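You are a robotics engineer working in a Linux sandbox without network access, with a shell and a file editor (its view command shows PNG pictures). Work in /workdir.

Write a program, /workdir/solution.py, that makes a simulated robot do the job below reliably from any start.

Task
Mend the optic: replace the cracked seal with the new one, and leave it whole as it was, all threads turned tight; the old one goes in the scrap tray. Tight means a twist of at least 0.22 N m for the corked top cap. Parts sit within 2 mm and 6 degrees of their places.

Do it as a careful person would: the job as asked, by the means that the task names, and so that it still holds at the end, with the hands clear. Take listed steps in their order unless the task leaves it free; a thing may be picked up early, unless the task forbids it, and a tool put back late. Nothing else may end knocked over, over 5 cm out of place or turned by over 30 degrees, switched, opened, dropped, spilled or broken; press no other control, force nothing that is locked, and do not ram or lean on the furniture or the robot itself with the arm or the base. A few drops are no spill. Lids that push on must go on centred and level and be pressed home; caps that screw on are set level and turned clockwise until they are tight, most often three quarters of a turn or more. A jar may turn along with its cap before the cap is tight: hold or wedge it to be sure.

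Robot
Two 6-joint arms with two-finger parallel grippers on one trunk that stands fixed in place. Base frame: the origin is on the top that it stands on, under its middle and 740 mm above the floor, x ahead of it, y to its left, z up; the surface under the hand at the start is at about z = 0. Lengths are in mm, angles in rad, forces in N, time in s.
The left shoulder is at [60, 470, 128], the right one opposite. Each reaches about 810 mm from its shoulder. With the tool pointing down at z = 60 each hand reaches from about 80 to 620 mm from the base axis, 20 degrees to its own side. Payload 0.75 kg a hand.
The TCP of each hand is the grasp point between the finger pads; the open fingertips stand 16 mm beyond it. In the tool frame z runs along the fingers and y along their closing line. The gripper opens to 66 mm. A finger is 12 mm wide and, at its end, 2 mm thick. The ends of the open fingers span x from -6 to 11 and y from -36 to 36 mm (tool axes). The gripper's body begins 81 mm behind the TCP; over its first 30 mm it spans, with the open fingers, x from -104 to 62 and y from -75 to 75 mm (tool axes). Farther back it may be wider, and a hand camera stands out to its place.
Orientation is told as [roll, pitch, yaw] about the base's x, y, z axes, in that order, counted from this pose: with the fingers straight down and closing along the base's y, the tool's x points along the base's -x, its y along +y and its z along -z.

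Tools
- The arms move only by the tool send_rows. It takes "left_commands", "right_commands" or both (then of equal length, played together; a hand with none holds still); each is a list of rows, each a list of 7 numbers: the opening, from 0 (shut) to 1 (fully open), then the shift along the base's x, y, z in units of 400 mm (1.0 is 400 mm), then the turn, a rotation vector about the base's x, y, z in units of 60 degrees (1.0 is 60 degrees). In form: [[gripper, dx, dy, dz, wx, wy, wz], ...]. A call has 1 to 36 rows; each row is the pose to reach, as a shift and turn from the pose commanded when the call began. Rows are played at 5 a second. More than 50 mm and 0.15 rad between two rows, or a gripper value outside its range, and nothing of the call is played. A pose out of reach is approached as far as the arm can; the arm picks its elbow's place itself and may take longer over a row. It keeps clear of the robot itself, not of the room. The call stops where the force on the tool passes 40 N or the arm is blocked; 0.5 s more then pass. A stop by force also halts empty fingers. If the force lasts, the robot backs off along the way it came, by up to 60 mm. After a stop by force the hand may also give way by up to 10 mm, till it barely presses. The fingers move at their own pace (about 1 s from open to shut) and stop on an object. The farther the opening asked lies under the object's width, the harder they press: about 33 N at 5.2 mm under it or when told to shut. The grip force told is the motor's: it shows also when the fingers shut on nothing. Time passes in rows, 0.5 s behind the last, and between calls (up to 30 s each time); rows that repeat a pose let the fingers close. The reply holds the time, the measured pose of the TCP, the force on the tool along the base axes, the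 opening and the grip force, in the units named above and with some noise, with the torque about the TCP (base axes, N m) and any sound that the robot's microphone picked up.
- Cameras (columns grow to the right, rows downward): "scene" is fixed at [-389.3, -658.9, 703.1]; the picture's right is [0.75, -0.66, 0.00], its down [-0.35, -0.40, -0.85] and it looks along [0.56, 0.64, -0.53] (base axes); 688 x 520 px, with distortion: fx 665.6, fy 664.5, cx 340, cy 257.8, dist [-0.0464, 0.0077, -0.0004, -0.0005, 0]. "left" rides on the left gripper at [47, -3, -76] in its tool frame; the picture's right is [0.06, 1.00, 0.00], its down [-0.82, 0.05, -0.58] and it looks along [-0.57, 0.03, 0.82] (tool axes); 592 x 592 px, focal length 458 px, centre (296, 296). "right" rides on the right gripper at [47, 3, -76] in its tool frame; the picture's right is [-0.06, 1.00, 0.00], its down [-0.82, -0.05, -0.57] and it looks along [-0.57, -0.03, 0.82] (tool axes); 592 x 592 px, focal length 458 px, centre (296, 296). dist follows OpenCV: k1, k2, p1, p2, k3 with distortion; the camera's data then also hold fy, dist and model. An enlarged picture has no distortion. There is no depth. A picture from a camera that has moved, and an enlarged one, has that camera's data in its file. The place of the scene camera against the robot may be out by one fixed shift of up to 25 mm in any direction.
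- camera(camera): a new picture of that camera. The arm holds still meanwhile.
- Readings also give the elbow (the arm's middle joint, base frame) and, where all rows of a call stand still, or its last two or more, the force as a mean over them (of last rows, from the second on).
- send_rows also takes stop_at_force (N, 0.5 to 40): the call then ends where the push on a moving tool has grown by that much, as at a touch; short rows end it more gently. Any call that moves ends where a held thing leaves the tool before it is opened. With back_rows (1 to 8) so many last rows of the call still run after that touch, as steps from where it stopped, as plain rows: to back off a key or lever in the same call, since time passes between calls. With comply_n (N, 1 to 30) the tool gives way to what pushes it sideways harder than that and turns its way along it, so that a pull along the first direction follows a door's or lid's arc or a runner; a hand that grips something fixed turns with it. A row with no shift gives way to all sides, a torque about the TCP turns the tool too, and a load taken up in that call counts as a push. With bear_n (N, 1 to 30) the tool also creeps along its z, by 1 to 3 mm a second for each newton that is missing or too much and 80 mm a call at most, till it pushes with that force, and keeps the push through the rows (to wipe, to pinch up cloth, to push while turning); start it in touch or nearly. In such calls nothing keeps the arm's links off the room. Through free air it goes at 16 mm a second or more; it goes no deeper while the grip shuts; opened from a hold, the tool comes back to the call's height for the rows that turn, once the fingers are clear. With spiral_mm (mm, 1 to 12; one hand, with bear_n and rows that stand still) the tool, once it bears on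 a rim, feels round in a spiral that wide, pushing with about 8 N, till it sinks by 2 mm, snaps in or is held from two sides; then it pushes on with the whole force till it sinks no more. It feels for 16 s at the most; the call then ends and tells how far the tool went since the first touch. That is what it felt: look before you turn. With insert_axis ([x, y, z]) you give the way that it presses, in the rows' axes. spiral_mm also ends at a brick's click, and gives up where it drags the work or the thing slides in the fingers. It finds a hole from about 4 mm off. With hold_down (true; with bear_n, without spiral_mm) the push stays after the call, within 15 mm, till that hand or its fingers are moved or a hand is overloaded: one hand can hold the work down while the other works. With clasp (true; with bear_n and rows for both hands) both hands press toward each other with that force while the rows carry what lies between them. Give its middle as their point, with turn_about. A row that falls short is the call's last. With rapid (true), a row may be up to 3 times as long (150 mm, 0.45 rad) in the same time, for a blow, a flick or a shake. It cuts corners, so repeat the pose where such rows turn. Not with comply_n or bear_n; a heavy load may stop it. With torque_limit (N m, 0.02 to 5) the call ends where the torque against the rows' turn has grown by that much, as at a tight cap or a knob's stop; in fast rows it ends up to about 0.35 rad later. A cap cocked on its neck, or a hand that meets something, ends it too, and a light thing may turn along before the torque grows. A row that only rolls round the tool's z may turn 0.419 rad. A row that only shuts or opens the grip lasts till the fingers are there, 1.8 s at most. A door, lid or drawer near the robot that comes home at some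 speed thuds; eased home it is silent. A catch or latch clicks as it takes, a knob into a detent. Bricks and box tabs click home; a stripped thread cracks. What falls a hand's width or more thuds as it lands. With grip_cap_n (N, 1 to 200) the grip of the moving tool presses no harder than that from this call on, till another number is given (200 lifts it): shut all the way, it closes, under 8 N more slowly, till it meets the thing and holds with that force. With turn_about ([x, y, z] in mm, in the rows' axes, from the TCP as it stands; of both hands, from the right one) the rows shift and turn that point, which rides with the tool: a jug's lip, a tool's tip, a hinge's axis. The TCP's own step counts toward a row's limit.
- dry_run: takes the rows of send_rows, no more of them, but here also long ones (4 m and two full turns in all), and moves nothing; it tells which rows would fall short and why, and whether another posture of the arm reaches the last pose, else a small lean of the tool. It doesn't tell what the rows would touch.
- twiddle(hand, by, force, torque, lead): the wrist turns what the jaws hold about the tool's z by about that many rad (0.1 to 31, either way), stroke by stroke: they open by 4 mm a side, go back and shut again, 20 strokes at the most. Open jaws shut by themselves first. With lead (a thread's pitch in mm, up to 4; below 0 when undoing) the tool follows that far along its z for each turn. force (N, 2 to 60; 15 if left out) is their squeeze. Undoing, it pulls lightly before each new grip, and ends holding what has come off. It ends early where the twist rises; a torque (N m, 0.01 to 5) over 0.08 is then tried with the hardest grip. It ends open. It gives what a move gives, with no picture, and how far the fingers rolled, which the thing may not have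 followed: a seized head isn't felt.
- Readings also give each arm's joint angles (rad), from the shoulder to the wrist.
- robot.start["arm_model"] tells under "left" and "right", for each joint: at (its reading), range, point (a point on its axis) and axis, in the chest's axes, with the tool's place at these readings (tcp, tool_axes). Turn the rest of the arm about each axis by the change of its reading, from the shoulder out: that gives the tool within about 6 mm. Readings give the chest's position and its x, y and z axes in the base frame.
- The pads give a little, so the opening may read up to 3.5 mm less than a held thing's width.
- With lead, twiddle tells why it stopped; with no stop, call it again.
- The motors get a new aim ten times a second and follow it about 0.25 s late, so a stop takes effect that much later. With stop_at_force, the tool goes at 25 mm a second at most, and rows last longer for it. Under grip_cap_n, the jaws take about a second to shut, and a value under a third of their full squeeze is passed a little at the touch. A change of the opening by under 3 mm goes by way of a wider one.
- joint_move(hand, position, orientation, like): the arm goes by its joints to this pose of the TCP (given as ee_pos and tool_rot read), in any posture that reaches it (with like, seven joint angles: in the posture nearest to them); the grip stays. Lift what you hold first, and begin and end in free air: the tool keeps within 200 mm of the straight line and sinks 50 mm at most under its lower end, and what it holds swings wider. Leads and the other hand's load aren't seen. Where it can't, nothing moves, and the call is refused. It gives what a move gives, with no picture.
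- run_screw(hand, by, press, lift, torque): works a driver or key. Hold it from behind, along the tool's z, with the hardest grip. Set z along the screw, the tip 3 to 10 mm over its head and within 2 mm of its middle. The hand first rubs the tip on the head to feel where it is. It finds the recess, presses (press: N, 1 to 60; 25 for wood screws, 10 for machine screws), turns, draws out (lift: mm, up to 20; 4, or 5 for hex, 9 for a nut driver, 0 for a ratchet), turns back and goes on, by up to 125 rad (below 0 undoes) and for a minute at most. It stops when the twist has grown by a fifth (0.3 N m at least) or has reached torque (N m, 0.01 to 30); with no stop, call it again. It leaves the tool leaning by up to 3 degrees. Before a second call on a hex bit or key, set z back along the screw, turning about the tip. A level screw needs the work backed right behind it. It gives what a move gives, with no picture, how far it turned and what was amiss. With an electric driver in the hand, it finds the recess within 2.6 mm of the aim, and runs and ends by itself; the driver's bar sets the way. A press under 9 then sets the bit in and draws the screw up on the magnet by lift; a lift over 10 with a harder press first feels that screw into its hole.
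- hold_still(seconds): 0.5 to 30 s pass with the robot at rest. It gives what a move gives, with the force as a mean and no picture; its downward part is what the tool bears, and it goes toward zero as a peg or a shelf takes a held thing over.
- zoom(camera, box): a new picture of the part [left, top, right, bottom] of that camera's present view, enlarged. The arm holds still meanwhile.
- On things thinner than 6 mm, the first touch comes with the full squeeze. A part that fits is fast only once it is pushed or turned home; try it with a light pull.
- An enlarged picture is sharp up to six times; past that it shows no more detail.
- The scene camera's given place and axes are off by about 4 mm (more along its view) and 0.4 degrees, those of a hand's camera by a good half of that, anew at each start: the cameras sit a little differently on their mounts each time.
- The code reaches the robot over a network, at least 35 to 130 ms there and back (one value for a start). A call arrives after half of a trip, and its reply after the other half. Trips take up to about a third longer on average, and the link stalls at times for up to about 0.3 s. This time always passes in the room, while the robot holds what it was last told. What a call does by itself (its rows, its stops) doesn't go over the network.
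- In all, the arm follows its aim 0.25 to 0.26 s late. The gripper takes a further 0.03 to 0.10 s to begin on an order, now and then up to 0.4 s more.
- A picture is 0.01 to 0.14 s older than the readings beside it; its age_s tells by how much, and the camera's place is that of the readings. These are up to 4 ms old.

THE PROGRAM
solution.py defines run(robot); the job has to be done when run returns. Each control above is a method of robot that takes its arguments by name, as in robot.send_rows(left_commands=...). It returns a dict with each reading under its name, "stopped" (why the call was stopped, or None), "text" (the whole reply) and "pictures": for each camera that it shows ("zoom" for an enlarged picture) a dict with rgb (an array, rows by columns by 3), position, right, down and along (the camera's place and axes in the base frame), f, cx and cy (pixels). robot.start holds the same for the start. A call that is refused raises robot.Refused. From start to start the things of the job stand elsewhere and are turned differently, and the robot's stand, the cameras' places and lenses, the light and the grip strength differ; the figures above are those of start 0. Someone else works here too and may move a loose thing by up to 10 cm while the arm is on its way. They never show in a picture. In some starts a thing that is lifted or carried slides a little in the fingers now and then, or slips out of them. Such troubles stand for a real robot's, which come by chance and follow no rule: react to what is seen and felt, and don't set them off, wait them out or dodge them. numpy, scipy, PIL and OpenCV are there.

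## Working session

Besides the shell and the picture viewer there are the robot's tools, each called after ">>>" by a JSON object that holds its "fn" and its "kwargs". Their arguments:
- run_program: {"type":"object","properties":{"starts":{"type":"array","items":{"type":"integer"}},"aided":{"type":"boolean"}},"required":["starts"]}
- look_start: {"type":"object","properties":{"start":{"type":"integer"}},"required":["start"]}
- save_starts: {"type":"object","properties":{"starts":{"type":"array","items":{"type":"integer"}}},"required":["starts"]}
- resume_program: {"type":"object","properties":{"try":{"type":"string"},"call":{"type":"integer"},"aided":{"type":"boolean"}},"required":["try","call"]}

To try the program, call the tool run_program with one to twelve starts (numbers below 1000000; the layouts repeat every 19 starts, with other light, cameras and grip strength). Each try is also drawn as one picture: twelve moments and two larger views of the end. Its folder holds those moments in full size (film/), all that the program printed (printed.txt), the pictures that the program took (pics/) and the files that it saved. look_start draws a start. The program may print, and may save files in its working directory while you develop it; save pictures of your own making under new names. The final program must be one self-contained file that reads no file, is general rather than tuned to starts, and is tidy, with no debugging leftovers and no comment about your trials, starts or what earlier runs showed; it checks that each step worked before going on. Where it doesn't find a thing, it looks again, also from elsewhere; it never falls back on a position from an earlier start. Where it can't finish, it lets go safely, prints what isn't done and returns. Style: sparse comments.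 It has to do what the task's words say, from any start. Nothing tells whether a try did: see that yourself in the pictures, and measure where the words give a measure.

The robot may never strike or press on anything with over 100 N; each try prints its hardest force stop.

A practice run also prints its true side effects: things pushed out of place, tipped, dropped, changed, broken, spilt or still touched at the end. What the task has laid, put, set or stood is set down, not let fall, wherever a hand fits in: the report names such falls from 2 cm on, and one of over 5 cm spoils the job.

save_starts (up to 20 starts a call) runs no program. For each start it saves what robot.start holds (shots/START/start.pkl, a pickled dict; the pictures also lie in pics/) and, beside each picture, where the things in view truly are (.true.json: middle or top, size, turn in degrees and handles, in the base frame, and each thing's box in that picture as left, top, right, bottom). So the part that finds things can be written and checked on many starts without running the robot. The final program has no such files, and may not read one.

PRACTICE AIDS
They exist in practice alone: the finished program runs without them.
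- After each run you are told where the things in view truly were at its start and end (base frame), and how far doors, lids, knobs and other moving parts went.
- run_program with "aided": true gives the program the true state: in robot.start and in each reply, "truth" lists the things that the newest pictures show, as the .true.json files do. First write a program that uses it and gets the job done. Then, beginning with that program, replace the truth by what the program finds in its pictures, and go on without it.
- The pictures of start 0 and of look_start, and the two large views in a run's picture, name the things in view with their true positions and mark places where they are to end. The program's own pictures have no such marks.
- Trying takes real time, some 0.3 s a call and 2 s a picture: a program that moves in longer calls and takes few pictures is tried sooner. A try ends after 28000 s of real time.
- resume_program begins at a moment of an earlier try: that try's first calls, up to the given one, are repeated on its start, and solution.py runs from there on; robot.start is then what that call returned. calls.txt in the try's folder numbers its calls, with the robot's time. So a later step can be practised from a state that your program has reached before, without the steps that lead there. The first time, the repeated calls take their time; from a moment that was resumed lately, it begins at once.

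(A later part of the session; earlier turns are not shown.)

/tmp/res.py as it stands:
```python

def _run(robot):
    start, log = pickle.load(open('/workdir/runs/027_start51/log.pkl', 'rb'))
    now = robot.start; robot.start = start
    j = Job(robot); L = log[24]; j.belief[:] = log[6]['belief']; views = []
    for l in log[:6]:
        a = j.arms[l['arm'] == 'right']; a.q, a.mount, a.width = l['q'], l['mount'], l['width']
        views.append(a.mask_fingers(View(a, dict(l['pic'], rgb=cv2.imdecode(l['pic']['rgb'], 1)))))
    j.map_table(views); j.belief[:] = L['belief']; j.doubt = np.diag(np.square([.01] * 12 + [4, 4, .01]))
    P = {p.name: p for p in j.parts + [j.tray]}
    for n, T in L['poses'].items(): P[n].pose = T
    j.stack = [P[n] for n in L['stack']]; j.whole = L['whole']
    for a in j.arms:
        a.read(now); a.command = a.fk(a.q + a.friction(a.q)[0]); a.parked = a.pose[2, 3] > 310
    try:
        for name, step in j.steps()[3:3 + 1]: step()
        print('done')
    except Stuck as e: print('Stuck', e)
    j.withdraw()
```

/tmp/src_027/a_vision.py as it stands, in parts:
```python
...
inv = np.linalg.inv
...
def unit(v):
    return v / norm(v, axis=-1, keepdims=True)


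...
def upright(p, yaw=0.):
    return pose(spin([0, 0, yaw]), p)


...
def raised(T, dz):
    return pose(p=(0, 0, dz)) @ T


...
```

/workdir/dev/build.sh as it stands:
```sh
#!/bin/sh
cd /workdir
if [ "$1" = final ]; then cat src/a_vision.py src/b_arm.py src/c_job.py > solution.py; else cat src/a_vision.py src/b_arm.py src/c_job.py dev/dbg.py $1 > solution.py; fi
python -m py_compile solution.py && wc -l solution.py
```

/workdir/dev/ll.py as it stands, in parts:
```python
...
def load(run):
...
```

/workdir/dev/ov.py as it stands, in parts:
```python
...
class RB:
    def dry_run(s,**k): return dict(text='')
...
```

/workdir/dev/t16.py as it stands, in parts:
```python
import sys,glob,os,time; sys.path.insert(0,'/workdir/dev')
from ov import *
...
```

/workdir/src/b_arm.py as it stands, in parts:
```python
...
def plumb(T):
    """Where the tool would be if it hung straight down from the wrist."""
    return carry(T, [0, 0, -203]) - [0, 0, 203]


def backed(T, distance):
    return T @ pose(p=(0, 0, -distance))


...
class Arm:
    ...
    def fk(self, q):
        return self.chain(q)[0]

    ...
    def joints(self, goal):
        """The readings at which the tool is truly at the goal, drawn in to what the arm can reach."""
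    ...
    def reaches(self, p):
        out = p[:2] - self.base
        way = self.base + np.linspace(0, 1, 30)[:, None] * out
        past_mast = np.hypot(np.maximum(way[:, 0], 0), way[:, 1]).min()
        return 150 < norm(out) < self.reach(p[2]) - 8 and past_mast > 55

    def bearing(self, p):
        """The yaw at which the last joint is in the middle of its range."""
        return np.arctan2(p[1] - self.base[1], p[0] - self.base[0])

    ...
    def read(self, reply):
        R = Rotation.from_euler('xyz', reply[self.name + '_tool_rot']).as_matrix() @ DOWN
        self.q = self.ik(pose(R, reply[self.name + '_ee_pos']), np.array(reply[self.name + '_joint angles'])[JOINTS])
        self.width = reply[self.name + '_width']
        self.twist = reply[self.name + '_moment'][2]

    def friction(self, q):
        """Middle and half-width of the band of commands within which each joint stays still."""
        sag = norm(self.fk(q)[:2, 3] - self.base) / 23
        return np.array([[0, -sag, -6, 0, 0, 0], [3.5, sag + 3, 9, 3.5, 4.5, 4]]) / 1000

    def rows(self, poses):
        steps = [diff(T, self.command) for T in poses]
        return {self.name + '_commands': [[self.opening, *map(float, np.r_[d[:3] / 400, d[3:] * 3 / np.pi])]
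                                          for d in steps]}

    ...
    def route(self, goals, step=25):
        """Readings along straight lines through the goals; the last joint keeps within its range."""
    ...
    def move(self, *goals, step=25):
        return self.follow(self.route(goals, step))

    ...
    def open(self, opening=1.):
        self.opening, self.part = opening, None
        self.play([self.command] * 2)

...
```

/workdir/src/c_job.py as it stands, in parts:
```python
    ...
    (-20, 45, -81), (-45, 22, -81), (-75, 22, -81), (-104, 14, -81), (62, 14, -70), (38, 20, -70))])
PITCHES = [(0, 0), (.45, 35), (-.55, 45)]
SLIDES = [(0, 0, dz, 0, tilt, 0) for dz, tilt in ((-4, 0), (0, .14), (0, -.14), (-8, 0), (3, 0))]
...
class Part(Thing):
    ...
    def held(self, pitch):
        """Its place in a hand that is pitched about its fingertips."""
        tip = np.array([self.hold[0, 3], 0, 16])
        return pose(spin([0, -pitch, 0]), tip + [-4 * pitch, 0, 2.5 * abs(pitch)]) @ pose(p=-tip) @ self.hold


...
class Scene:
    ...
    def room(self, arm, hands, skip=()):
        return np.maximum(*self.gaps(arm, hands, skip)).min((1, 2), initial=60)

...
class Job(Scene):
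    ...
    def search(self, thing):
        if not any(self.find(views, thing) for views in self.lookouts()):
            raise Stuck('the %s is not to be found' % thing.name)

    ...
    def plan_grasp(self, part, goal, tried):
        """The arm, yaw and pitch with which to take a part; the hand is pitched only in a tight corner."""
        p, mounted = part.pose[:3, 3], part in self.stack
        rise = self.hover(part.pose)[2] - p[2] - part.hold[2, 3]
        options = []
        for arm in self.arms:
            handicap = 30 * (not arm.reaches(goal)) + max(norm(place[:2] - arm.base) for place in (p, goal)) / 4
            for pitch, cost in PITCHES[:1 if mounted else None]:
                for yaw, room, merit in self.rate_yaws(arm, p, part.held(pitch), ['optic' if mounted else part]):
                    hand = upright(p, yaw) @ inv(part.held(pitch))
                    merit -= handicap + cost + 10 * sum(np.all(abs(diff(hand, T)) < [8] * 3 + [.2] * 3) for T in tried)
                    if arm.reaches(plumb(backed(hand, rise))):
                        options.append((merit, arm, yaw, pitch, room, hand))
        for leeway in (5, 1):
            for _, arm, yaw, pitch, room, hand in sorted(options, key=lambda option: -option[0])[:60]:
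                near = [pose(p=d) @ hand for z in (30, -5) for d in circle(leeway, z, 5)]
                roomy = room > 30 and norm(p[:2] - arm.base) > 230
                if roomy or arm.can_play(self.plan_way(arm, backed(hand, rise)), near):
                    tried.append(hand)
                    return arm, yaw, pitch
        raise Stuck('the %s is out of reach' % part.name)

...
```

```bash
cd /workdir && sed -n 262,335p src/c_job.py; cat dev/dbg.py
```

```text
        return spots[choices[np.argmin(cost[choices] - 8 * np.minimum(rooms, 30))]]


# The work

class Job(Scene):
    def plan_way(self, arm, goal):
        """Poses on to the goal, no higher than the things on the way demand, and round the mast if need be."""
        for other in self.arms:
            if other is not arm and not other.parked:
                self.park(other)
        # a pitched hand comes and goes along its fingers
        start, end = (backed(T, 110 * (abs(T[2, 0]) > .2)) for T in (arm.pose, goal))
        a, b = arm.polar(start), arm.polar(end)
        hub = arm.polar(pose(p=[170, *(start + end)[1:3, 3] / 2]))[:3]
        plans, margin = [], 14 if arm.gauged else 28
        for corners in ([a, b], [a, np.r_[hub, a[3:]], np.r_[hub, b[3:]], b]):
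            way = np.vstack([np.linspace(c, d, 2 + int(max(abs(d - c) * [c[1] / 18, .055, .055, 9, 9])))
                             for c, d in zip(corners, corners[1:])])
            side, up = self.gaps(arm, [arm.of_polar(*w) for w in way])
            need = way[:, 2] + np.where(side < margin, margin - up, 0).max((1, 2), initial=0)
            z = np.max([need, np.r_[need[0], need[:-1]], np.r_[need[1:], need[-1]]], 0)
            way[:, 2] = np.minimum(np.maximum.accumulate(z), np.maximum.accumulate(z[::-1])[::-1]).clip(None, 335)
            plans.append((way[:, 2].max() + 2 * len(way) + 20 * np.sum(need > 335), way))
        way = min(plans, key=lambda plan: plan[0])[1]
        return [start, raised(start, way[0, 2] - a[2]), *(arm.of_polar(*w) for w in way[1:]), end, goal]

    def travel(self, arm, goal):
        way = self.plan_way(arm, goal)
        if way[1][2, 3] > arm.pose[2, 3] + 8:
            arm.move(*way[:2])
        if not arm.move(*way[2:]):
            raise Stuck('the way of the %s arm is blocked' % arm.name)

    def park(self, arm, turn=0., x=170, y=330):
        goal = upright([x, y * arm.side, 330], (turn - 1.65) * arm.side) @ pose(DOWN)
        if arm.pose[2, 3] > 290:
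            arm.move(raised(arm.pose, 335 - arm.pose[2, 3]), goal)
        else:
            self.travel(arm, goal)
        arm.parked = y > 300

    def lookouts(self):
        """Pictures of the table from both sides, and then from other places."""
        for x, y, turns in ((170, 330, (0, -.5, .5)), (210, 200, (-.9, -.2, .5)), (90, 270, (.9, .2, -.5))):
            views = []
            for arm in self.arms:
                for other in self.arms:
                    if not other.parked:
                        self.park(other)
                for turn in turns:
                    self.park(arm, turn, x, y)
                    views.append(self.look(arm))
            yield views

    def survey(self):
        views, located = [], False
        for arm in self.arms:
            arm.calibrate_mount()
        for batch in self.lookouts():
            views += batch
            located = located or self.find_optic(batch)
            if located:
                self.map_table(views)
                if all([thing.pose is not None or self.find(views, thing) for thing in (self.tray, self.new)]):
                    return
        raise Stuck('the optic, the tray or the new seal is not to be found')

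    def search(self, thing):
        if not any(self.find(views, thing) for views in self.lookouts()):
            raise Stuck('the %s is not to be found' % thing.name)

    def approach(self, arm, hand):
        """Go to a pose over the optic, from higher up unless the hand is sure of where the optic is."""


# ---- dev only ----
import pickle, functools, traceback, time as _time
np.set_printoptions(precision=1, suppress=True, linewidth=200)
_S = dict(job=None, t=0., truth={}, depth=0, log=[], n=0, calls=0)
_F = open('log.txt', 'w')
_N = {'cap': 'corked top cap', 'tube': 'sight tube', 'cracked seal': 'cracked seal', 'new seal': 'seal', 'scrap tray': 'scrap tray'}
def _p(*a): print('%6.1f c%-4d' % (_S['t'], _S['calls']), ' ' * _S['depth'], *a, file=_F, flush=True)
def _tr(name):
    t = _S['truth'].get(_N[name]); return '' if t is None else 'TRUE%s t%d' % (np.array(t['centre']), t['tilt'])
def _mid(T, th): return '%s t%.1f' % (carry(T, [0, 0, {'cap': 20, 'tube': 21, 'scrap tray': 14}.get(th.name, 5.5)]), np.degrees(lean(T)))
class _Robot:
    def __init__(s, r): s.r = r; s.start = r.start; s.Refused = r.Refused
    def __getattr__(s, k):
        def call(**kw):
            out = getattr(s.r, k)(**kw); _S['calls'] += 1; _S['t'] = out.get('time', _S['t']); _S['reply'] = out
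            if 'truth' in out: _S['truth'] = {t['name']: t for t in out['truth'] if 'centre' in t}
            if out['stopped']: _p('STOPPED', out['stopped'])
            extra = [x for x in out if not x.startswith(('left_', 'right_', 'chest', 'every row', 'left joints', 'right joints', 'taken', 'stopped in')) and x not in ('stopped', 'text', 'time', 'pictures', 'truth')]
            if extra: _p('EXTRA', k, [(x, str(out[x])[:150]) for x in extra])
            return out
        return call
def _wrap(cls, name, show=None, enter=True):
    f = getattr(cls, name)
    @functools.wraps(f)
    def g(s, *a, **k):
        if enter: _p(name, *[getattr(x, 'name', x if isinstance(x, (float, int, np.ndarray)) and np.size(x) < 4 else '') for x in a]); _S['depth'] += 1
        try: r = f(s, *a, **k)
        finally: _S['depth'] -= enter
        if show: _p('=' + name, r if isinstance(r, (bool, np.bool_)) else '', show(s, r, *a))
        return r
    setattr(cls, name, g)
_fit = fit
def fit(*a, **k):
    r = _fit(*a, **k); _S.setdefault('sc', []).append(round(float(r[1]), 2)); return r
def _sc():
    s = _S.get('sc', []); _S['sc'] = []; return s[-6:]
_refit = refit
def refit(*a, **k):
    keep = list(_S.get('sc', [])); r = _refit(*a, **k); _S['sc'] = keep + [round(float(r[1]), 2)]; return r
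_pic = Arm.picture
def _picture(s):
    v = _pic(s); j = _S['job']; pic = dict(_S['reply']['pictures'][s.name]); pic['rgb'] = cv2.imencode('.png', pic['rgb'])[1]
    _S['log'].append(dict(arm=s.name, pic=pic, q=s.q, width=s.width, belief=j.belief.copy(), mount=s.mount, part=s.part and s.part.name, in_hand=s.in_hand,
                          stack=[p.name for p in j.stack], whole=j.whole, truth=_S['truth'], poses={p.name: p.pose for p in j.parts + [j.tray]}, call=_S['calls']))
    return v
Arm.picture = _picture
for n in ('take', 'lay', 'lay_aside', 'scrap', 'seat', 'fit_on', 'unscrew', 'screw_on', 'tighten', 'recover', 'search', 'survey', 'is_seated', 'approach', 'inspect_tray'):
    _wrap(Job, n, lambda s, r, *a: '')
_wrap(Job, 'bring'); _wrap(Job, 'withdraw')
_wrap(Job, 'travel', lambda s, r, a, g: '%s %s yaw %d miss %s' % (a.name, g[:3, 3], np.degrees(heading(g)), diff(a.pose, g)[:3]), False)
_wrap(Job, 'plan_grasp', lambda s, r, *a: '%s yaw %d pitch %.2f' % (r[0].name, np.degrees(r[1]), r[2]), False)
_wrap(Arm, 'can_play', lambda s, r, *a: _S['reply']['text'][:150], False)
_wrap(Job, 'stroke', lambda s, r, a: np.degrees(r), False)
_wrap(Scene, 'look', lambda s, r, a: 'L%d %s hand%s optic%s ' % (len(_S['log']) - 1, _sc(), a.pose[:3, 3], s.belief[12:14]) + ('held%s t%.1f -> %s %s' % (a.in_hand[:3, 3], np.degrees(lean(pose(DOWN) @ a.in_hand)), _mid(a.pose @ a.in_hand, a.part), _tr(a.part.name)) if a.part else ''), False)
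_wrap(Scene, 'find', lambda s, r, v, t: '%s %s %s %s' % (t.name, _sc(), _mid(t.pose, t) if t.pose is not None else '', _tr(t.name)), False)
_wrap(Job, 'sight', lambda s, r, a, t, *v: '%s %s off%s %s %s' % (t.name, _sc()[-1:], t.off, _mid(t.pose, t), _tr(t.name)) if t in s.stack else '', False)
_wrap(Scene, 'find_optic', lambda s, r, v: '%s %s dq %s' % (_sc(), s.belief[12:], np.degrees(s.belief[:12])), False)
def _land(s, g):
    q = s.q + s.offset; h = s.pose[2, 3] - g[2, 3]; d = diff(s.fk(q - s.swing(q, h)), g) * [1, 1, 1, 57, 57, 57]; d[2] = h; return d
_wrap(Arm, 'goto', lambda s, r, g, *a: _land(s, g), False)
_wrap(Arm, 'creep', lambda s, r, z, *a: 'to %.1f at %s %s' % (z, s.pose[:3, 3], _mid(s.pose @ s.in_hand, s.part) + ' ' + _tr(s.part.name) if s.part else ''), False)
_wrap(Arm, 'roll', lambda s, r, x, *a: '%d J6 %d Mz %.2f w %.1f at %s %s' % (np.degrees(x), np.degrees(s.q[5]), s.twist, s.width, s.pose[:3, 3], _tr('cap')), False)
_wrap(Arm, 'close', lambda s, r, f: 'w %.1f' % s.width, False)
_learn = Scene.learn
def _learn2(s, *a):
    r = _learn(s, *a)
    if not r: _p('learn REJECTED')
    return r
Scene.learn = _learn2
_init = Job.__init__
def _init2(s, robot): _init(s, robot); _S['job'] = s
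Job.__init__ = _init2
_run = run
def run(robot):
    try: _run(_Robot(robot))
    except Exception as e: traceback.print_exc(file=_F); print('CRASH', repr(e))
    finally:
        _p('dq', np.degrees(_S['job'].belief[:12]))
        pickle.dump(({k: v for k, v in robot.start.items()}, _S['log']), open('log.pkl', 'wb'))
```

```bash
cd /workdir && cat src/a_vision.py; cat dev/sm.py dev/lg.sh
```

```text
"""Mend the spirit optic: cap, tube and cracked seal come off; new seal, tube and cap go on.

The hand cameras measure everything by fitting edge models. Each fit also refines the joint
offsets of the arm, so that poses can be told in the true frame. Lengths are in mm.
"""
import cv2
import numpy as np
from scipy.spatial.transform import Rotation

inv = np.linalg.inv
norm = np.linalg.norm
DOWN = np.diag([-1., 1., -1.])


# Geometry

def spin(rotvec):
    return Rotation.from_rotvec(rotvec).as_matrix()


def unit(v):
    return v / norm(v, axis=-1, keepdims=True)


def wrap(angle):
    return (angle + np.pi) % (2 * np.pi) - np.pi


def pose(R=np.eye(3), p=(0, 0, 0)):
    T = np.eye(4)
    T[:3, :3], T[:3, 3] = R, p
    return T


def pose_of_axes(axes, p):
    return pose(Rotation.from_matrix(np.array(axes).T).as_matrix(), p)


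def upright(p, yaw=0.):
    return pose(spin([0, 0, yaw]), p)


def heading(T):
    return np.arctan2(-T[0, 1], T[1, 1])


def lean(T):
    return np.arccos(np.clip(T[2, 2], -1, 1))


def carry(T, points):
    return np.asarray(points, float) @ T[:3, :3].T + T[:3, 3]


def diff(A, B):
    return np.r_[A[:3, 3] - B[:3, 3], Rotation.from_matrix(A[:3, :3] @ B[:3, :3].T).as_rotvec()]


def shifted(T, d):
    return pose(spin(d[3:]) @ T[:3, :3], T[:3, 3] + d[:3])


def raised(T, dz):
    return pose(p=(0, 0, dz)) @ T


def apart(A, B):
    return norm(A[:2, 3] - B[:2, 3])


def circle(r, z, n=12):
    a = np.arange(n) * 2 * np.pi / n
    return np.c_[r * np.cos(a), r * np.sin(a), np.full(n, z)]


def oblong(x, y, z, n):
    return (circle(1.42, z, n) * [x, y, 1]).clip([-x, -y, z], [x, y, z])


def disc(radius):
    return cv2.getStructuringElement(cv2.MORPH_ELLIPSE, (2 * radius + 1,) * 2)


# Pictures

def tones(rgb):
    """Brightness, greenness and warmth, on a log scale."""
    return cv2.transform(cv2.log(rgb + 8), np.array([[1 / 3, 1 / 3, 1 / 3], [-.5, 1, -.5], [1, 0, -1]]))


def sample(image, u):
    u = u.astype(np.float32)
    return cv2.remap(image, u[..., 0], u[..., 1], cv2.INTER_LINEAR)


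def colour_maps(image):
    t = tones(cv2.GaussianBlur(image, (0, 0), 1))
    bright = t[::4, ::4][t[::4, ::4, 0] >= np.median(t[::4, ::4, 0])]
    table = np.median(bright[bright[:, 1] > np.percentile(bright[:, 1], 95) - .05], 0)
    light, green, warm = np.moveaxis(t - table, -1, 0)
    maps = {'table': (green > -.05) & (abs(warm) < .2) & (light > -1.1),
            'red': (green < -.35) & (warm > .4),
            'brown': (green > -.3) & (warm > .3),
            'blue': warm < -.55,
            'dark': (light < -.7) & (abs(warm) < .4),
            'glass': (green + warm / 2 < -.04) & (abs(warm + .17) < .18) & (abs(light + .6) < .42)}
    maps['pale'] = ~maps['table'] & (light > -.8) & (abs(warm) < .3)
    return {name: m.astype(np.float32) for name, m in maps.items()}


class View:
    """A hand camera's picture with the joint readings at which it was taken."""

    def __init__(self, arm, picture):
        self.arm, self.q = arm, arm.q
        self.f = picture['f']
        self.centre = np.array([picture['cx'], picture['cy']]) - .5
        self.image = cv2.GaussianBlur(picture['rgb'].astype(np.float32), (0, 0), .7)
        self.colours = colour_maps(self.image)
        self.clear = np.ones(self.image.shape[:2], np.float32)

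    @property
    def pose(self):
        return self.arm.fk(self.q + self.arm.offset) @ self.arm.mount

    def pixels(self, points):
        return self.f * points[..., :2] / np.maximum(points[..., 2:], 1) + self.centre

    def hide(self, points):
        """Mask what lies behind these points of the tool frame."""
        u = self.pixels(carry(inv(self.arm.mount), points))
        cv2.fillConvexPoly(self.clear, cv2.convexHull(u.astype(np.int32)), 0.)

    def colour_at(self, name, grid, offsets=((0, 0, 0),)):
        """For each grid point, the share of the points so offset from it that show this colour."""
        T, image = inv(self.pose), self.colours[name] * self.clear
        x, y, z = np.float32(np.moveaxis(carry(T, grid), -1, 0).copy())
        cx, cy = map(float, self.centre)
        total = 0
        for dx, dy, dz in np.float32(offsets @ T[:3, :3].T):
            scale = float(self.f) / np.maximum(z + dz, 1)
            total += cv2.remap(image, (x + dx) * scale + cx, (y + dy) * scale + cy, cv2.INTER_LINEAR)
        return total / len(offsets)

    def candidates(self, probes, grid, yaw=0., least=.15):
        """The best matches (worth, pose) of a pattern of coloured probe points, turned by yaw."""
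        score = np.ones(grid.shape[:2])
        for name, points, weight in probes:
            score *= 1 - weight + weight * self.colour_at(name, grid, points @ spin([0, 0, yaw]).T)
        score = cv2.GaussianBlur(score, (0, 0), 1)
        found = []
        while len(found) < 3 and score.max() > least:
            p = grid.reshape(-1, 3)[score.argmax()]
            found.append((score.max(), upright(p, yaw)))
            score[norm(grid - p, axis=-1) < 40] = 0
        return found


# Edge models. A row holds a point, its tangent, its outward normal, the mix of tones that rises
# outward there, and whether it is in sight from the eye.

DARK = np.array([2., 0, 0])
METAL = np.array([0, 10., 0])
BROWN = np.array([0, 1.5, -3.])
BLUE = np.array([0, 0, 3.])
GLASS = np.array([0, 16., 4.])
RED = np.array([0, 2., -.5])


def ring(r, z, tone, eye, side=0, n=48):
    P, N = circle(r, z, n), circle(1, 0, n)
    return np.c_[P, -N[:, 1], N[:, 0], N[:, 2], N, np.tile(tone, (n, 1)), np.sum((eye - P) * N, 1) * side >= 0]


def line(a, b, normal, tone, n, seen=True):
    a, b = np.array(a, float), np.array(b, float)
    t = (np.arange(n)[:, None] + .5) / n
    return np.c_[a + t * (b - a), np.tile(np.r_[unit(b - a), normal, tone, seen], (n, 1))]


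def outline(r0, z0, r1, z1, tone, eye, n, flank):
    side = 1 if eye[2] > z0 else -1
    edges = [ring(r0, z0, tone, eye, side, n), ring(r1, z1, tone, eye, -1 if eye[2] > z1 else 1, n)]
    k = (r0 + (r1 - r0) * (eye[2] - z0) / (z1 - z0)) / norm(eye[:2])
    for sign in (-1, 1):
        a = np.arctan2(eye[1], eye[0]) + sign * np.arccos(np.clip(k, -1, 1))
        N = np.array([np.cos(a), np.sin(a), 0])
        edges.append(line(N * r0 + [0, 0, z0], N * r1 + [0, 0, z1], N, tone, flank, abs(k) < .95))
    return np.vstack(edges)


def bore(r, z0, z1, tone, eye):
    edges = np.vstack([ring(r, z0, -tone, eye), ring(r, z1, -tone, eye)])
    P = edges[:, :3]
    other_end = P + ((z0 + z1 - 2 * P[:, 2]) / (eye[2] - P[:, 2]))[:, None] * (eye - P)
    edges[:, 12] = norm(other_end[:, :2], axis=1) < r - .5
    return edges


def behind(edges, eye, solids):
    """Hide the edges behind upright cylinders (x, radius, bottom, top)."""
    P = edges[:, :3]
    for x, r, z0, z1 in solids:
        for z in np.linspace(z0, z1, 6):
            t = (z - P[:, 2]) / (eye[2] - P[:, 2])
            Q = P + t[:, None] * (eye - P)
            edges[(z > P[:, 2] + .5) & (t < 1) & (np.hypot(Q[:, 0] - x, Q[:, 1]) < r), 12] = 0
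    return edges


def cap_edges(eye):
    edges = np.vstack([outline(22, .5, 22.55, 14.7, DARK, eye, 72, 6),
                       outline(10.65, 14.7, 8.85, 39.2, BROWN, eye, 36, 6)])
    return behind(edges, eye, [(0, 8.5, 18, 39)])


def tube_edges(eye):
    return np.vstack([outline(20.1, 0, 20.1, 42, GLASS, eye, 64, 10), bore(16.85, 0, 42, GLASS, eye)])


def seal_edges(tone):
    return lambda eye: np.vstack([outline(21.6, -.2, 21.6, 7.3, tone, eye, 64, 2), bore(13.7, 0, 11, tone, eye)])


def tray_edges(eye):
    edges = []
    for N, out, side in (([1, 0, 0], 68.8, 42), ([-1, 0, 0], 68.8, 42), ([0, 1, 0], 48.8, 62), ([0, -1, 0], 48.8, 62)):
        N = np.array(N)
        middle = N * (out - 6) if eye @ N > out + .2 * eye[2] else N * out + [0, 0, 28]
        along = np.cross(N, [0, 0, side])
        edges.append(line(middle - along, middle + along, N, RED, 36))
    return np.vstack(edges)


def optic_edges(seal, tube, cap, whole):
    """The fixed stand of the optic, as far as the parts on it leave it in sight."""
    def edges(eye):
        rows = [line([x, -51, 5.9], [x, 51, 5.9], [np.sign(x), 0, 0], METAL, 30) for x in (-38.85, 59.2)]
        rows += [line([-36, y, 5.9], [56, y, 5.9], [0, np.sign(y), 0], METAL, 30) for y in (-54.15, 54.15)]
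        rows.append(ring(21, 47.4, DARK, eye, 1))
        solids = [(0, 19.5, 48, 70), (44, 15, 6, 60), (28, 14, 48, 60)]
        if seal:
            solids.append((0, 20, 70, 77))
        else:
            rows.append(ring(21.15, 69.7, DARK, eye, -1))
        if tube:
            solids.append((0, 20.3, 78, 120))
        else:
            rows.append(ring(9.95, 81.6, -DARK, eye))
            solids += [(0, 8, 86, 88), (0, 6, 88, 131)]
        if cap:
            solids += [(0, 21, 121, 137), (0, 8.5, 138, 159)]
        if whole:
            rows.append(cap_edges(eye - [0, 0, 120]) + 120 * np.eye(13)[2])
        return behind(np.vstack(rows), eye, solids)
    return edges


def finger_edges(eye):
    rows = []
    for s in (-1, 1):
        y = 32.9 * s
        rows += [line([8.5, y, 16], [.1, y, 16], [0, -s, 0], DARK, 14),
                 line([-.9, y, 16], [-5.95, y, -14], [-1, -s, 0], DARK, 21)[1:],
                 line([9.45, y, 16], [14.05, y + 6.65 * s, -4], [1, 0, 1], DARK, 21)[1:]]
    return np.vstack(rows)


def find_edges(view, T, edges, reach, any_tone):
    """Search across each model edge; gives the pixels found, their normals, weights and visibility."""
    P = carry(T, edges[:, :3])
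    u = view.pixels(P)
    tangent = unit(view.pixels(carry(T, edges[:, :3] + .01 * edges[:, 3:6])) - u + 1e-12)
    normal = np.c_[-tangent[:, 1], tangent[:, 0]]
    normal *= np.sign(np.sum(normal * (view.pixels(carry(T, edges[:, :3] + .01 * edges[:, 6:9])) - u), 1))[:, None]
    s = np.arange(-reach - 4, reach + 4.01, .5)
    across = u[:, None] + s[None, :, None] * normal[:, None]
    rgb = sum(sample(view.image, across + o * tangent[:, None]) for o in (-1.5, 0, 1.5)) / 3
    level = tones(rgb)
    change = (level[:, 11:-5] - level[:, 5:-11]) * (sample(view.clear, across) > .99)[:, 8:-8, None]
    rise = norm(change * [2, 6, 4], axis=-1) if any_tone else np.einsum('ijk,ik->ij', change, edges[:, 9:12])
    best = np.argmax((np.minimum(rise, 1.5) + .05 * rise) * np.exp(-.5 * (s[8:-8] / reach) ** 2), 1)
    rows = np.arange(len(edges))
    strength = np.clip(rise[rows, best] / .4, 0, 1) ** 2
    step = rgb[rows, best + 12] - rgb[rows, best + 4]
    slope = np.einsum('ijk,ik->ij', np.gradient(rgb, axis=1), step).clip(1e-6) ** 2
    d = s[best + 8]
    for _ in range(4):
        k = slope * np.exp(-.5 * ((s - d[:, None]) / 1.2) ** 2)
        d = k @ s / k.sum(1)
    inside = np.all((u > 5) & (u < np.array(view.clear.shape[::-1]) - 6), 1)
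    seen = inside & (P[:, 2] > 1) & (edges[:, 12] > 0) & (sample(view.clear, u[None])[0] > .5)
    return u + normal * d[:, None], normal, strength * seen, seen


def fit(view, guess, model, sigma, reach=20, pivot=(0, 0, 0), any_ground=False):
    """Fit a model's pose in the camera frame; gives it, the share of edges matched, and its information."""
    T, x, prior = guess, np.zeros(6), 4 / np.square(sigma)
    for window in [r for r in (45, 30, 20, 12, 8, 5, 3, 3) if r <= reach]:
        edges = model(inv(T)[:3, 3])
        target, normal, weight, seen = find_edges(view, T, edges, window, any_ground and window < 8)
        for k in range(4):
            P = carry(T, edges[:, :3])
            depth = np.maximum(P[:, 2:], 1)
            miss = np.sum((target - view.pixels(P)) * normal, 1)
            pull = np.c_[normal, -np.sum(normal * P[:, :2], 1, keepdims=True) / depth] * view.f / depth @ guess[:3, :3]
            J = np.c_[pull, np.cross(carry(inv(guess), P) - pivot - x[:3], pull)]
            w = weight / (1 + (miss / max(.8, window / (2 + 2 * k))) ** 2) ** 1.5
            x += np.linalg.solve(J.T @ (J * w[:, None]) + np.diag(prior), J.T @ (w * miss) - prior * x)
            R = spin(x[3:])
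            T = guess @ pose(R, x[:3] + pivot - R @ pivot)
    score = np.sum((abs(miss) < 1.5) & (weight > .3)) / max(60, seen.sum())
    J = np.c_[pull @ R, np.cross(edges[:, :3], pull @ R)]
    return T, score, J.T @ (J * w[:, None]) / 4


def refit(view, guess, model, sigma, pivot, shifts):
    """Fit a part against any background, trying these shifts from the guess unless it is plainly there."""
    best = fit(view, guess, model, sigma, 5, pivot, True)
    for d in np.array([np.zeros(6), *shifts]):
        if best[1] > .85:
            break
        start = guess @ shifted(pose(p=pivot), d) @ pose(p=-np.array(pivot))
        for reach in (5, 20):
            result = fit(view, start, model, sigma, reach, pivot, True)
            best = result if result[1] > best[1] + .03 else best
    return best[:2]


import sys,re,glob
for d in sorted(glob.glob('/workdir/runs/%s_start*'%sys.argv[1]), key=lambda d:int(d.split('start')[1])):
    L=open(d+'/log.txt').read().splitlines(); out=[]
    for l in L:
        w=l.split()
        if len(w)<3: continue
        t=int(float(w[0])); k=w[2]
        if k=='bring': out.append('| %s@%d'%(w[3],t))
        elif k in('search','recover'): out.append('%s@%d'%(k.upper(),t))
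        elif k=='STOPPED' and 'torque grew' not in l: out.append('STOP@%d'%t)
        elif k in('=take','=seat','=is_seated','=lay','=scrap','=screw_on','=tighten') and w[3]=='False': out.append('%s-F@%d'%(k[1:],t))
        elif k=='learn': out.append('REJ@%d'%t)
        elif k=='take': out.append(w[3][0].upper())
        elif k=='=creep' and w[3]=='False' and cur=='seat': out.append('.')
        elif k=='=roll': mz=w[w.index('Mz')+1]
        elif k=='=tighten': out.append('Mz'+mz)
        if k in ('seat','take','lay','unscrew'): cur=k
        if k=='=seat': cur=''
    print(d.split('start')[1], '(%d)'%(int(d.split('start')[1])%19), ' '.join(out), 'end', t)
#!/bin/sh
# lg.sh RUN FROM_TIME TO_TIME
grep -v EXTRA /workdir/runs/$1/log.txt | awk -v a=${2:-0} -v b=${3:-99999} '$1>=a && $1<=b' | sed 's/  */ /g' | cut -c1-${4:-200}
```

```bash
cd /workdir && dev/res.sh 027_start51 24 3 3
```

```text
1346 solution.py
call 192
```

>>> {"fn": "resume_program", "kwargs": {"try": "027_start51", "call": 191, "aided": true}}

```text
start 51: the program ran to its end; ended at 423 s after 142 calls; force stops 0; side effects: none; picture: runs/030_start51/film.png
truly, at the start (base frame, mm): seal middle [49.0, -205.0, 6.0], turned 100.0 degrees; sight tube middle [140.0, -90.0, 99.0], turned -90.0 degrees; corked top cap middle [140.0, -90.0, 140.0], turned -90.0 degrees; cracked seal middle [140.0, -90.0, 76.0], turned -90.0 degrees; scrap tray top [120.0, 160.0, 4.0], turned -86.0 degrees; leaflet middle [362.0, -221.0, 133.0], turned -87.0 degrees
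truly, at the end (base frame, mm): seal middle [49.0, -205.0, 6.0], turned 100.0 degrees; sight tube middle [189.0, 39.0, 21.0], turned -138.0 degrees; corked top cap middle [193.0, -216.0, 20.0], turned 39.0 degrees; cracked seal middle [32.0, 46.0, 6.0], turned -165.0 degrees; scrap tray top [120.0, 160.0, 4.0], turned -86.0 degrees; leaflet middle [362.0, -221.0, 133.0], turned -87.0 degrees; scrap tray middle [120.0, 160.0, 14.0], turned -86.0 degrees
Stuck the cracked seal is out of reach
```

```bash
cd /workdir && dev/lg.sh 030_start51 0 9999 220 | awk 'NR<=40 || NR%10==0' | head -70
```

```text
 0.0 c0 bring cracked seal 
 0.0 c1 =can_play True every row is in reach
 0.0 c1 =plan_grasp left yaw -122 pitch 0.00
 0.0 c1 take left cracked seal -2.136360475040531 0
 340.8 c2 =travel left [117.4 26.3 85. ] yaw -122 miss [-1.3 -1.4 -0.5]
 340.8 c3 =look L0 [] hand[116.1 24.8 84.5] optic[142.4 -90. ] 
 340.8 c3 =find False cracked seal [0.0, 0.48] [119.6 29.6 3.1] t0.0 TRUE[32. 46. 6.] t0
 340.8 c3 =sight False 
 340.8 c3 search cracked seal
 351.1 c6 =travel left [170. 330. 330.] yaw -94 miss [-0.5 -1.2 0. ]
 352.7 c8 =look L1 [] hand[170.8 330.6 329.8] optic[142.4 -90. ] 
 355.4 c10 =look L2 [] hand[169.5 329.6 330.1] optic[142.4 -90. ] 
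 358.9 c12 =look L3 [] hand[169.7 329.7 332.1] optic[142.4 -90. ] 
 360.7 c14 =look L4 [] hand[ 170.5 -330. 328.9] optic[142.4 -90. ] 
 363.4 c16 =look L5 [] hand[ 169.7 -329.9 330. ] optic[142.4 -90. ] 
 366.9 c18 =look L6 [] hand[ 169. -330.9 329.4] optic[142.4 -90. ] 
 366.9 c18 =find True cracked seal [0.66, 0.67, 0.33, 0.27, 0.45, 0.39] [33.2 44.8 5.7] t0.0 TRUE[32. 46. 6.] t0
 366.9 c18 =search 
 366.9 c18 =take False 
 366.9 c19 =can_play False left hand would fall short: row 17, 18, 19, 24 (row 17: the arm would meet the robot's body; short by 7.0 mm and 0.0 rad; no clear posture reaches the
 366.9 c20 =can_play False left hand would fall short: row 14, 15, 16, 17, 18, 19, 20, 21, 22, 23 (row 14: the arm would meet the robot's body; short by 9.0 mm and 0.0 rad; no c
 366.9 c21 =can_play False left hand would fall short: row 17, 18, 19, 20, 21, 22, 23, 24, 25, 26 (row 17: the arm would meet the robot's body; short by 6.0 mm and 0.0 rad; anot
 366.9 c22 =can_play False left hand would fall short: row 17, 18, 19, 20, 21, 22, 23, 24, 25 (row 17: the arm would meet the robot's body; short by 6.0 mm and 0.0 rad; another 
 366.9 c23 =can_play False left hand would fall short: row 17, 18, 19, 20, 24 (row 17: the arm would meet the robot's body; short by 3.0 mm and 0.0 rad; another posture of the a
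 366.9 c24 =can_play False left hand would fall short: row 18, 20, 21, 22, 23, 24, 25, 26, 27 (row 18: the arm would meet the robot's body; short by 4.0 mm and 0.0 rad; no clear
 366.9 c25 =can_play False left hand would fall short: row 18, 19, 20, 21, 22, 23, 24, 25, 26, 27 (row 18: the arm would meet the robot's body; short by 6.0 mm and 0.0 rad; no c
 366.9 c26 =can_play False left hand would fall short: row 20, 21, 22, 23, 24, 25, 26, 27, 28, 29 (row 20: the arm would meet the robot's body; short by 8.0 mm and 0.0 rad; no c
 366.9 c27 =can_play False left hand would fall short: row 14, 15, 16, 17, 18, 19, 20, 21, 22, 23 (row 14: the arm would meet the robot's body; short by 6.0 mm and 0.0 rad; no c
 366.9 c28 =can_play False left hand would fall short: row 15, 17, 18, 19, 20, 21, 22, 23, 24 (row 15: the arm would meet the robot's body; short by 4.0 mm and 0.0 rad; no clear
 366.9 c29 =can_play False left hand would fall short: row 14, 15, 16, 17, 18, 19, 20, 21, 22, 23 (row 14: the arm would meet the robot's body; short by 13.0 mm and 0.0 rad; no 
 366.9 c30 =can_play False left hand would fall short: row 17, 18, 19, 20, 21, 22, 23, 24, 25, 26 (row 17: the arm would meet the robot's body; short by 5.0 mm and 0.0 rad; no c
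 366.9 c31 =can_play False left hand would fall short: row 15, 16, 17, 18, 19, 20, 21, 22, 23, 24 (row 15: the arm would meet the robot's body; short by 8.0 mm and 0.0 rad; no c
 366.9 c32 =can_play False left hand would fall short: row 17, 18, 19, 20, 21, 22, 23, 24, 25, 26 (row 17: the arm would meet the robot's body; short by 8.0 mm and 0.0 rad; no c
 366.9 c33 =can_play False left hand would fall short: row 14, 15, 16, 17, 18, 19, 20, 21, 22, 23 (row 14: the arm would meet the robot's body; short by 16.0 mm and 0.0 rad; no 
 366.9 c34 =can_play False left hand would fall short: row 15, 16, 17, 18, 19, 20, 21, 22, 23, 24 (row 15: the arm would meet the robot's body; short by 10.0 mm and 0.0 rad; no 
 366.9 c35 =can_play False left hand would fall short: row 16, 17, 18, 19, 20, 21, 22, 23, 24, 25, 26 (row 16: the arm would meet the robot's body; short by 28.0 mm and 0.0 rad;
 366.9 c36 =can_play False left hand would fall short: row 17, 18, 19, 20, 21, 22, 23, 24, 25, 26, 27 (row 17: the arm would meet the robot's body; short by 24.0 mm and 0.0 rad;
 366.9 c37 =can_play False left hand would fall short: row 17, 18, 19, 20, 21, 22, 23, 24, 25, 26, 27 (row 17: the arm would meet the robot's body; short by 31.0 mm and 0.0 rad;
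 366.9 c38 =can_play False left hand would fall short: row 17, 18, 19, 20, 21, 22, 23, 24, 25, 26, 27, 28, 29, 30 (row 17: joint 6 at its end (1 is at the shoulder); short by 2.
 366.9 c39 =can_play False left hand would fall short: row 20, 21, 22, 23, 24, 25, 26, 27, 28, 29, 30 (row 20: the arm would meet the robot's body; short by 18.0 mm and 0.0 rad;
 366.9 c49 =can_play False left hand would fall short: row 18, 19, 20, 21, 22, 23, 24, 25, 26, 27, 28, 29 (row 18: the arm would meet the robot's body; short by 54.0 mm and 0.0 
 366.9 c59 =can_play False left hand would fall short: row 20, 21, 22, 23, 24, 25, 26, 27, 28, 29 (row 20: the arm would meet the robot's body; short by 14.0 mm and 0.0 rad; no 
 366.9 c69 =can_play False left hand would fall short: row 19, 20, 21, 22, 23, 24, 25, 26, 27, 28 (row 19: the arm would meet the robot's body; short by 29.0 mm and 0.0 rad; no 
 366.9 c79 =can_play False left hand would fall short: row 17, 18, 19, 20, 21, 22, 23, 24 (row 17: the arm would meet the robot's body; short by 3.0 mm and 0.0 rad; another post
 366.9 c89 =can_play False left hand would fall short: row 14, 15, 16, 17, 18, 19, 20, 21, 22, 23 (row 14: the arm would meet the robot's body; short by 13.0 mm and 0.0 rad; no 
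 366.9 c99 =can_play False left hand would fall short: row 20, 21, 22, 23, 24, 25, 26, 27, 28, 29, 30 (row 20: the arm would meet the robot's body; short by 18.0 mm and 0.0 rad;
 366.9 c109 =can_play False left hand would fall short: row 18, 19, 20, 21, 22, 23, 24, 25, 26, 27, 28, 29 (row 18: the arm would meet the robot's body; short by 54.0 mm and 0.0 
 366.9 c119 =can_play False left hand would fall short: row 20, 21, 22, 23, 24, 25, 26, 27, 28, 29 (row 20: the arm would meet the robot's body; short by 19.0 mm and 0.0 rad; no 
 366.9 c129 =can_play False left hand would fall short: row 19, 20, 21, 22, 23, 24, 25, 26, 27, 28 (row 19: the arm would meet the robot's body; short by 28.0 mm and 0.0 rad; no 
 366.9 c138 withdraw
```

```bash
cd /workdir && cat > /tmp/scan.py <<'X'

def _run(robot):
    start, log = pickle.load(open('/workdir/runs/027_start51/log.pkl', 'rb'))
    now = robot.start; robot.start = start
    j = Job(robot); L = log[24]; j.belief[:] = L['belief']
    for a in j.arms:
        a.read(now); a.command = a.fk(a.q + a.friction(a.q)[0])
    print(np.degrees(j.belief[:12]))
    a = j.arms[0]
    a.move(raised(a.pose, 150))
    p = np.array([33, 45, 0.])
    T = upright(p); print('reading shift', (a.fk(a.joints(T @ inv(j.old.hold))) - T @ inv(j.old.hold))[:3, 3])
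    import re
    for pitch in (-1., -.75, -.55, -.3, 0, .3, .45, .7, 1.):
        row = ''
        for tw in np.linspace(-2.8, 2.8, 15):
            hand = upright(p, a.bearing(p) + tw) @ inv(j.old.held(pitch))
            path = a.route([backed(hand, 70), hand])
            path = path[::-(len(path) // 20 + 1)][::-1]
            t = robot.dry_run(**a.rows(map(a.fk, path)))['text']
            m = re.search(r'row ([\d, ]+) \(row \d+: (.*?); short by ([\d.]+)', t)
            row += '%9s' % ('ok' if not m else '%d%s%d' % (len(m[1].split(',')), 'B' if 'body' in m[2] else 'J' if 'joint' in m[2] else '?', float(m[3])))
        print('%5.2f' % pitch, row)
X
dev/build.sh /tmp/scan.py
```

```text
1350 solution.py
```

>>> {"fn": "resume_program", "kwargs": {"try": "027_start51", "call": 191, "aided": true}}

```text
start 51: the program ran to its end; ended at 366 s after 136 calls; force stops 0; side effects: none; picture: runs/031_start51/film.png
truly, at the start (base frame, mm): seal middle [49.0, -205.0, 6.0], turned 100.0 degrees; sight tube middle [140.0, -90.0, 99.0], turned -90.0 degrees; corked top cap middle [140.0, -90.0, 140.0], turned -90.0 degrees; cracked seal middle [140.0, -90.0, 76.0], turned -90.0 degrees; scrap tray top [120.0, 160.0, 4.0], turned -86.0 degrees; leaflet middle [362.0, -221.0, 133.0], turned -87.0 degrees
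truly, at the end (base frame, mm): seal middle [49.0, -205.0, 6.0], turned 100.0 degrees; sight tube middle [189.0, 39.0, 21.0], turned -138.0 degrees; corked top cap middle [193.0, -216.0, 20.0], turned 39.0 degrees; cracked seal middle [32.0, 46.0, 6.0], turned -165.0 degrees; scrap tray top [120.0, 160.0, 4.0], turned -86.0 degrees; scrap tray middle [120.0, 160.0, 14.0], turned -86.0 degrees; leaflet middle [362.0, -221.0, 133.0], turned -87.0 degrees
[ 0.4 -0.9  1.8 -2.5 -0.7  1.   0.2  0.5 -0.3 -1.6  0.1  0.9]
reading shift [-4.7 -7.4  1.8]
-1.00      5J13      4J6      2B7     1B31     1B14       ok     1B20     6?11     1B40     1B56    10B12    14B13    13B15     12B5     9B14
-0.75       5B7     2B27      2B5     1B43     1B25       ok     1B22     2B11     2B15     2B12    12B10    12B14    12B12     10B5     6B14
-0.55      4B15     3B14     2B13     1B46     1B38     1B18      2B4     2B19     1B50     2B10     10B8     11B4    10B12      9B5      6B7
-0.30      4B12     3B15      3B5     3B11     2B26      3B3     2B17     2B21     2B26     5B22      7B8      8B9      8B6      7B7      7B4
 0.00      4B15      4B4     10B4      8B8     6B17     5B12      3B9     5B18     6B14      7B3     4B10     3B19      3B6     3B10     2B28
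 0.30      1B46     7B13     12B9     10B7     7B20      6B7     6B24     6B18      6B5     5B14      5B5     1B48     1B41     1B29     2B23
 0.45      1B49     7B24    13B12    10B15     8B10      7B6     7B12      7B6      6B7     5B10     2B28     1B45     1B38     1B17     2B15
 0.70      3B12     8B22     14B9    11B17     8B22     8B19     8B13     7B19     6B11     4B12      2B4     1B39     1B25       ok      5B7
 1.00     10B17      9B8    15B12     13B9    10B23     9B23     8B18      8B8      7J5     3J14     1B48     1B30     1B10       ok     2B13
```

```bash
cd /workdir && python - <<'X'
import json,glob,numpy as np
for s in range(19):
    fs=glob.glob('shots/%d/**/*scene*.true.json'%s,recursive=True)
    if not fs: print(s,'none'); continue
    d=json.load(open(fs[0])); d=d if isinstance(d,list) else d.get('things',d)
    o={t['name']:t for t in d}
    def g(n):
        t=o.get(n); 
        if t is None: return None
        for k in('centre','middle','top'):
            if k in t: return np.round(t[k][:2]).astype(int)
    p=g('seal')
    print(s,'seal',p,'mast %d'%np.hypot(*p) if p is not None else '', 'base %d'%np.hypot(p[0]-60,abs(p[1])-470) if p is not None else '','optic',g('corked top cap'),'tray',g('scrap tray'),'leaf',g('leaflet'))
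X
```

```text
0 seal [  32 -137] mast 140 base 334 optic [140 -40] tray [120 210] leaf [ 349 -240]
1 seal [ 170 -120] mast 208 base 366 optic [140  60] tray [120 310] leaf [450  59]
2 seal [ 182 -175] mast 252 base 319 optic [140 -40] tray [120 210] leaf [ 402 -165]
3 seal [168 172] mast 240 base 316 optic [160  40] tray [ 180 -210] leaf None
4 seal [ 136 -262] mast 295 base 221 optic [140 -40] tray [120 210] leaf [364 -64]
5 seal [116 -73] mast 137 base 400 optic [140  60] tray [120 310] leaf [380  79]
6 seal [ 165 -180] mast 244 base 308 optic [140 -40] tray [120 210] leaf [ 345 -243]
7 seal [138  65] mast 152 base 412 optic [10 90] tray [  30 -160] leaf None
8 seal [  52 -153] mast 161 base 317 optic [140 -40] tray [120 210] leaf [ 370 -233]
9 seal [253  69] mast 262 base 445 optic [160  40] tray [ 180 -210] leaf None
10 seal [  95 -160] mast 186 base 311 optic [140 -40] tray [120 210] leaf [ 378 -148]
11 seal [ 270 -188] mast 329 base 351 optic [140 -90] tray [120 160] leaf [ 420 -220]
12 seal [   3 -271] mast 271 base 207 optic [140 -40] tray [120 210] leaf [ 434 -154]
13 seal [  49 -205] mast 210 base 265 optic [140 -90] tray [120 160] leaf [ 362 -221]
14 seal [ 226 -159] mast 276 base 352 optic [140 -40] tray [120 210] leaf [ 422 -173]
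15 seal [175 134] mast 220 base 355 optic [140  10] tray [120 260] leaf None
16 seal [  98 -219] mast 239 base 253 optic [ 90 -90] tray [ 70 160] leaf [ 379 -187]
17 seal [  92 -171] mast 194 base 300 optic [140 -40] tray [120 210] leaf [ 355 -206]
18 seal [116 129] mast 173 base 345 optic [140  10] tray [120 260] leaf [392  24]
```

```bash
cd /workdir && python - <<'X'
import sys; sys.path.insert(0,'/workdir/dev'); from sub import *
sub(C,"PITCHES = [(0, 0), (.45, 35), (-.55, 45)]","PITCHES = [(0, 0), (.45, 35), (-.55, 45), (-.8, 60)]")
sub(C,"key=lambda option: -option[0])[:60]:","key=lambda option: -option[0]):")
sub(C,"                    if arm.reaches(plumb(backed(hand, rise))):","                    if room > -15 and arm.reaches(plumb(backed(hand, rise))):")
X
dev/res.sh 027_start51 24 3 3
```

```text
1346 solution.py
call 192
```

>>> {"fn": "resume_program", "kwargs": {"try": "027_start51", "call": 191, "aided": true}}

```text
start 51: the program ran to its end; ended at 408 s after 102 calls; force stops 0; side effects: none; picture: runs/032_start51/film.png
truly, at the start (base frame, mm): seal middle [49.0, -205.0, 6.0], turned 100.0 degrees; sight tube middle [140.0, -90.0, 99.0], turned -90.0 degrees; corked top cap middle [140.0, -90.0, 140.0], turned -90.0 degrees; cracked seal middle [140.0, -90.0, 76.0], turned -90.0 degrees; scrap tray top [120.0, 160.0, 4.0], turned -86.0 degrees; leaflet middle [362.0, -221.0, 133.0], turned -87.0 degrees
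truly, at the end (base frame, mm): seal middle [49.0, -205.0, 6.0], turned 100.0 degrees; sight tube middle [189.0, 39.0, 21.0], turned -138.0 degrees; corked top cap middle [193.0, -216.0, 20.0], turned 39.0 degrees; cracked seal middle [32.0, 46.0, 6.0], turned -165.0 degrees; scrap tray top [120.0, 160.0, 4.0], turned -86.0 degrees; leaflet middle [362.0, -221.0, 133.0], turned -87.0 degrees; scrap tray middle [120.0, 160.0, 14.0], turned -86.0 degrees
Stuck the cracked seal is out of reach
```

```bash
cd /workdir && grep -c can_play runs/032_start51/log.txt; dev/lg.sh 032_start51 366 9999 180 | grep -v 'can_play False' | head -70
```

```text
81
 367.6 c18 =look L6 [] hand[ 168.6 -330.9 329.7] optic[142.4 -90. ] 
 367.6 c18 =find True cracked seal [0.64, 0.68, 0.28, 0.32, 0.41, 0.41] [32.9 43.7 5.2] t0.0 TRUE[32. 46. 6.] t0
 367.6 c18 =search 
 367.6 c18 =take False 
 367.6 c98 withdraw
 407.9 c102 dq [ 0.4 -0.9 1.8 -2.5 -0.7 1. 0.2 0.5 -0.3 -1.6 0.1 0.9]
```

```bash
cd /workdir && cat > /tmp/scan.py <<'X'

def _run(robot):
    start, log = pickle.load(open('/workdir/runs/027_start51/log.pkl', 'rb'))
    now = robot.start; robot.start = start
    j = Job(robot); L = log[24]; j.belief[:] = L['belief']
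    P = {p.name: p for p in j.parts + [j.tray]}
    for n, T in L['poses'].items(): P[n].pose = T
    j.stack = []
    for a in j.arms:
        a.read(now); a.command = a.fk(a.q + a.friction(a.q)[0])
    a = j.arms[0]
    a.move(raised(a.pose, 150))
    p = np.array([33, 45, 0.]); j.old.pose = upright(p)
    import re
    def dry(hand):
        path = a.route([backed(hand, 70), hand])
        path = path[::-(len(path) // 20 + 1)][::-1]
        t = robot.dry_run(**a.rows(map(a.fk, path)))['text']
        m = re.search(r'row ([\d, ]+) \(row \d+: (.*?); short by ([\d.]+)', t)
        return 'ok' if not m else '%d%s%d' % (len(m[1].split(',')), 'B' if 'body' in m[2] else 'J' if 'joint' in m[2] else '?', float(m[3]))
    tws = np.linspace(-2.8, 2.8, 15)
    print('      ', ''.join('%9.1f' % t for t in tws))
    for pitch in (-.8, .45):
        print('room  ', ''.join('%9d' % j.room(a, [upright(p, a.bearing(p) + tw) @ inv(j.old.held(pitch))], [j.old])[0] for tw in tws))
        print('%5.2f ' % pitch, ''.join('%9s' % dry(upright(p, a.bearing(p) + tw) @ inv(j.old.held(pitch))) for tw in tws))
    for op in (.3,):
      a.opening = op
      for out in (0, 17):
        for pitch in (-.8, -.55, 0, .45):
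            print('%5.2f ' % pitch, ''.join('%9s' % dry(upright(p + unit(p) * out, a.bearing(p) + tw) @ inv(j.old.held(pitch))) for tw in tws), op, out)
X
dev/build.sh /tmp/scan.py
```

```text
1357 solution.py
```

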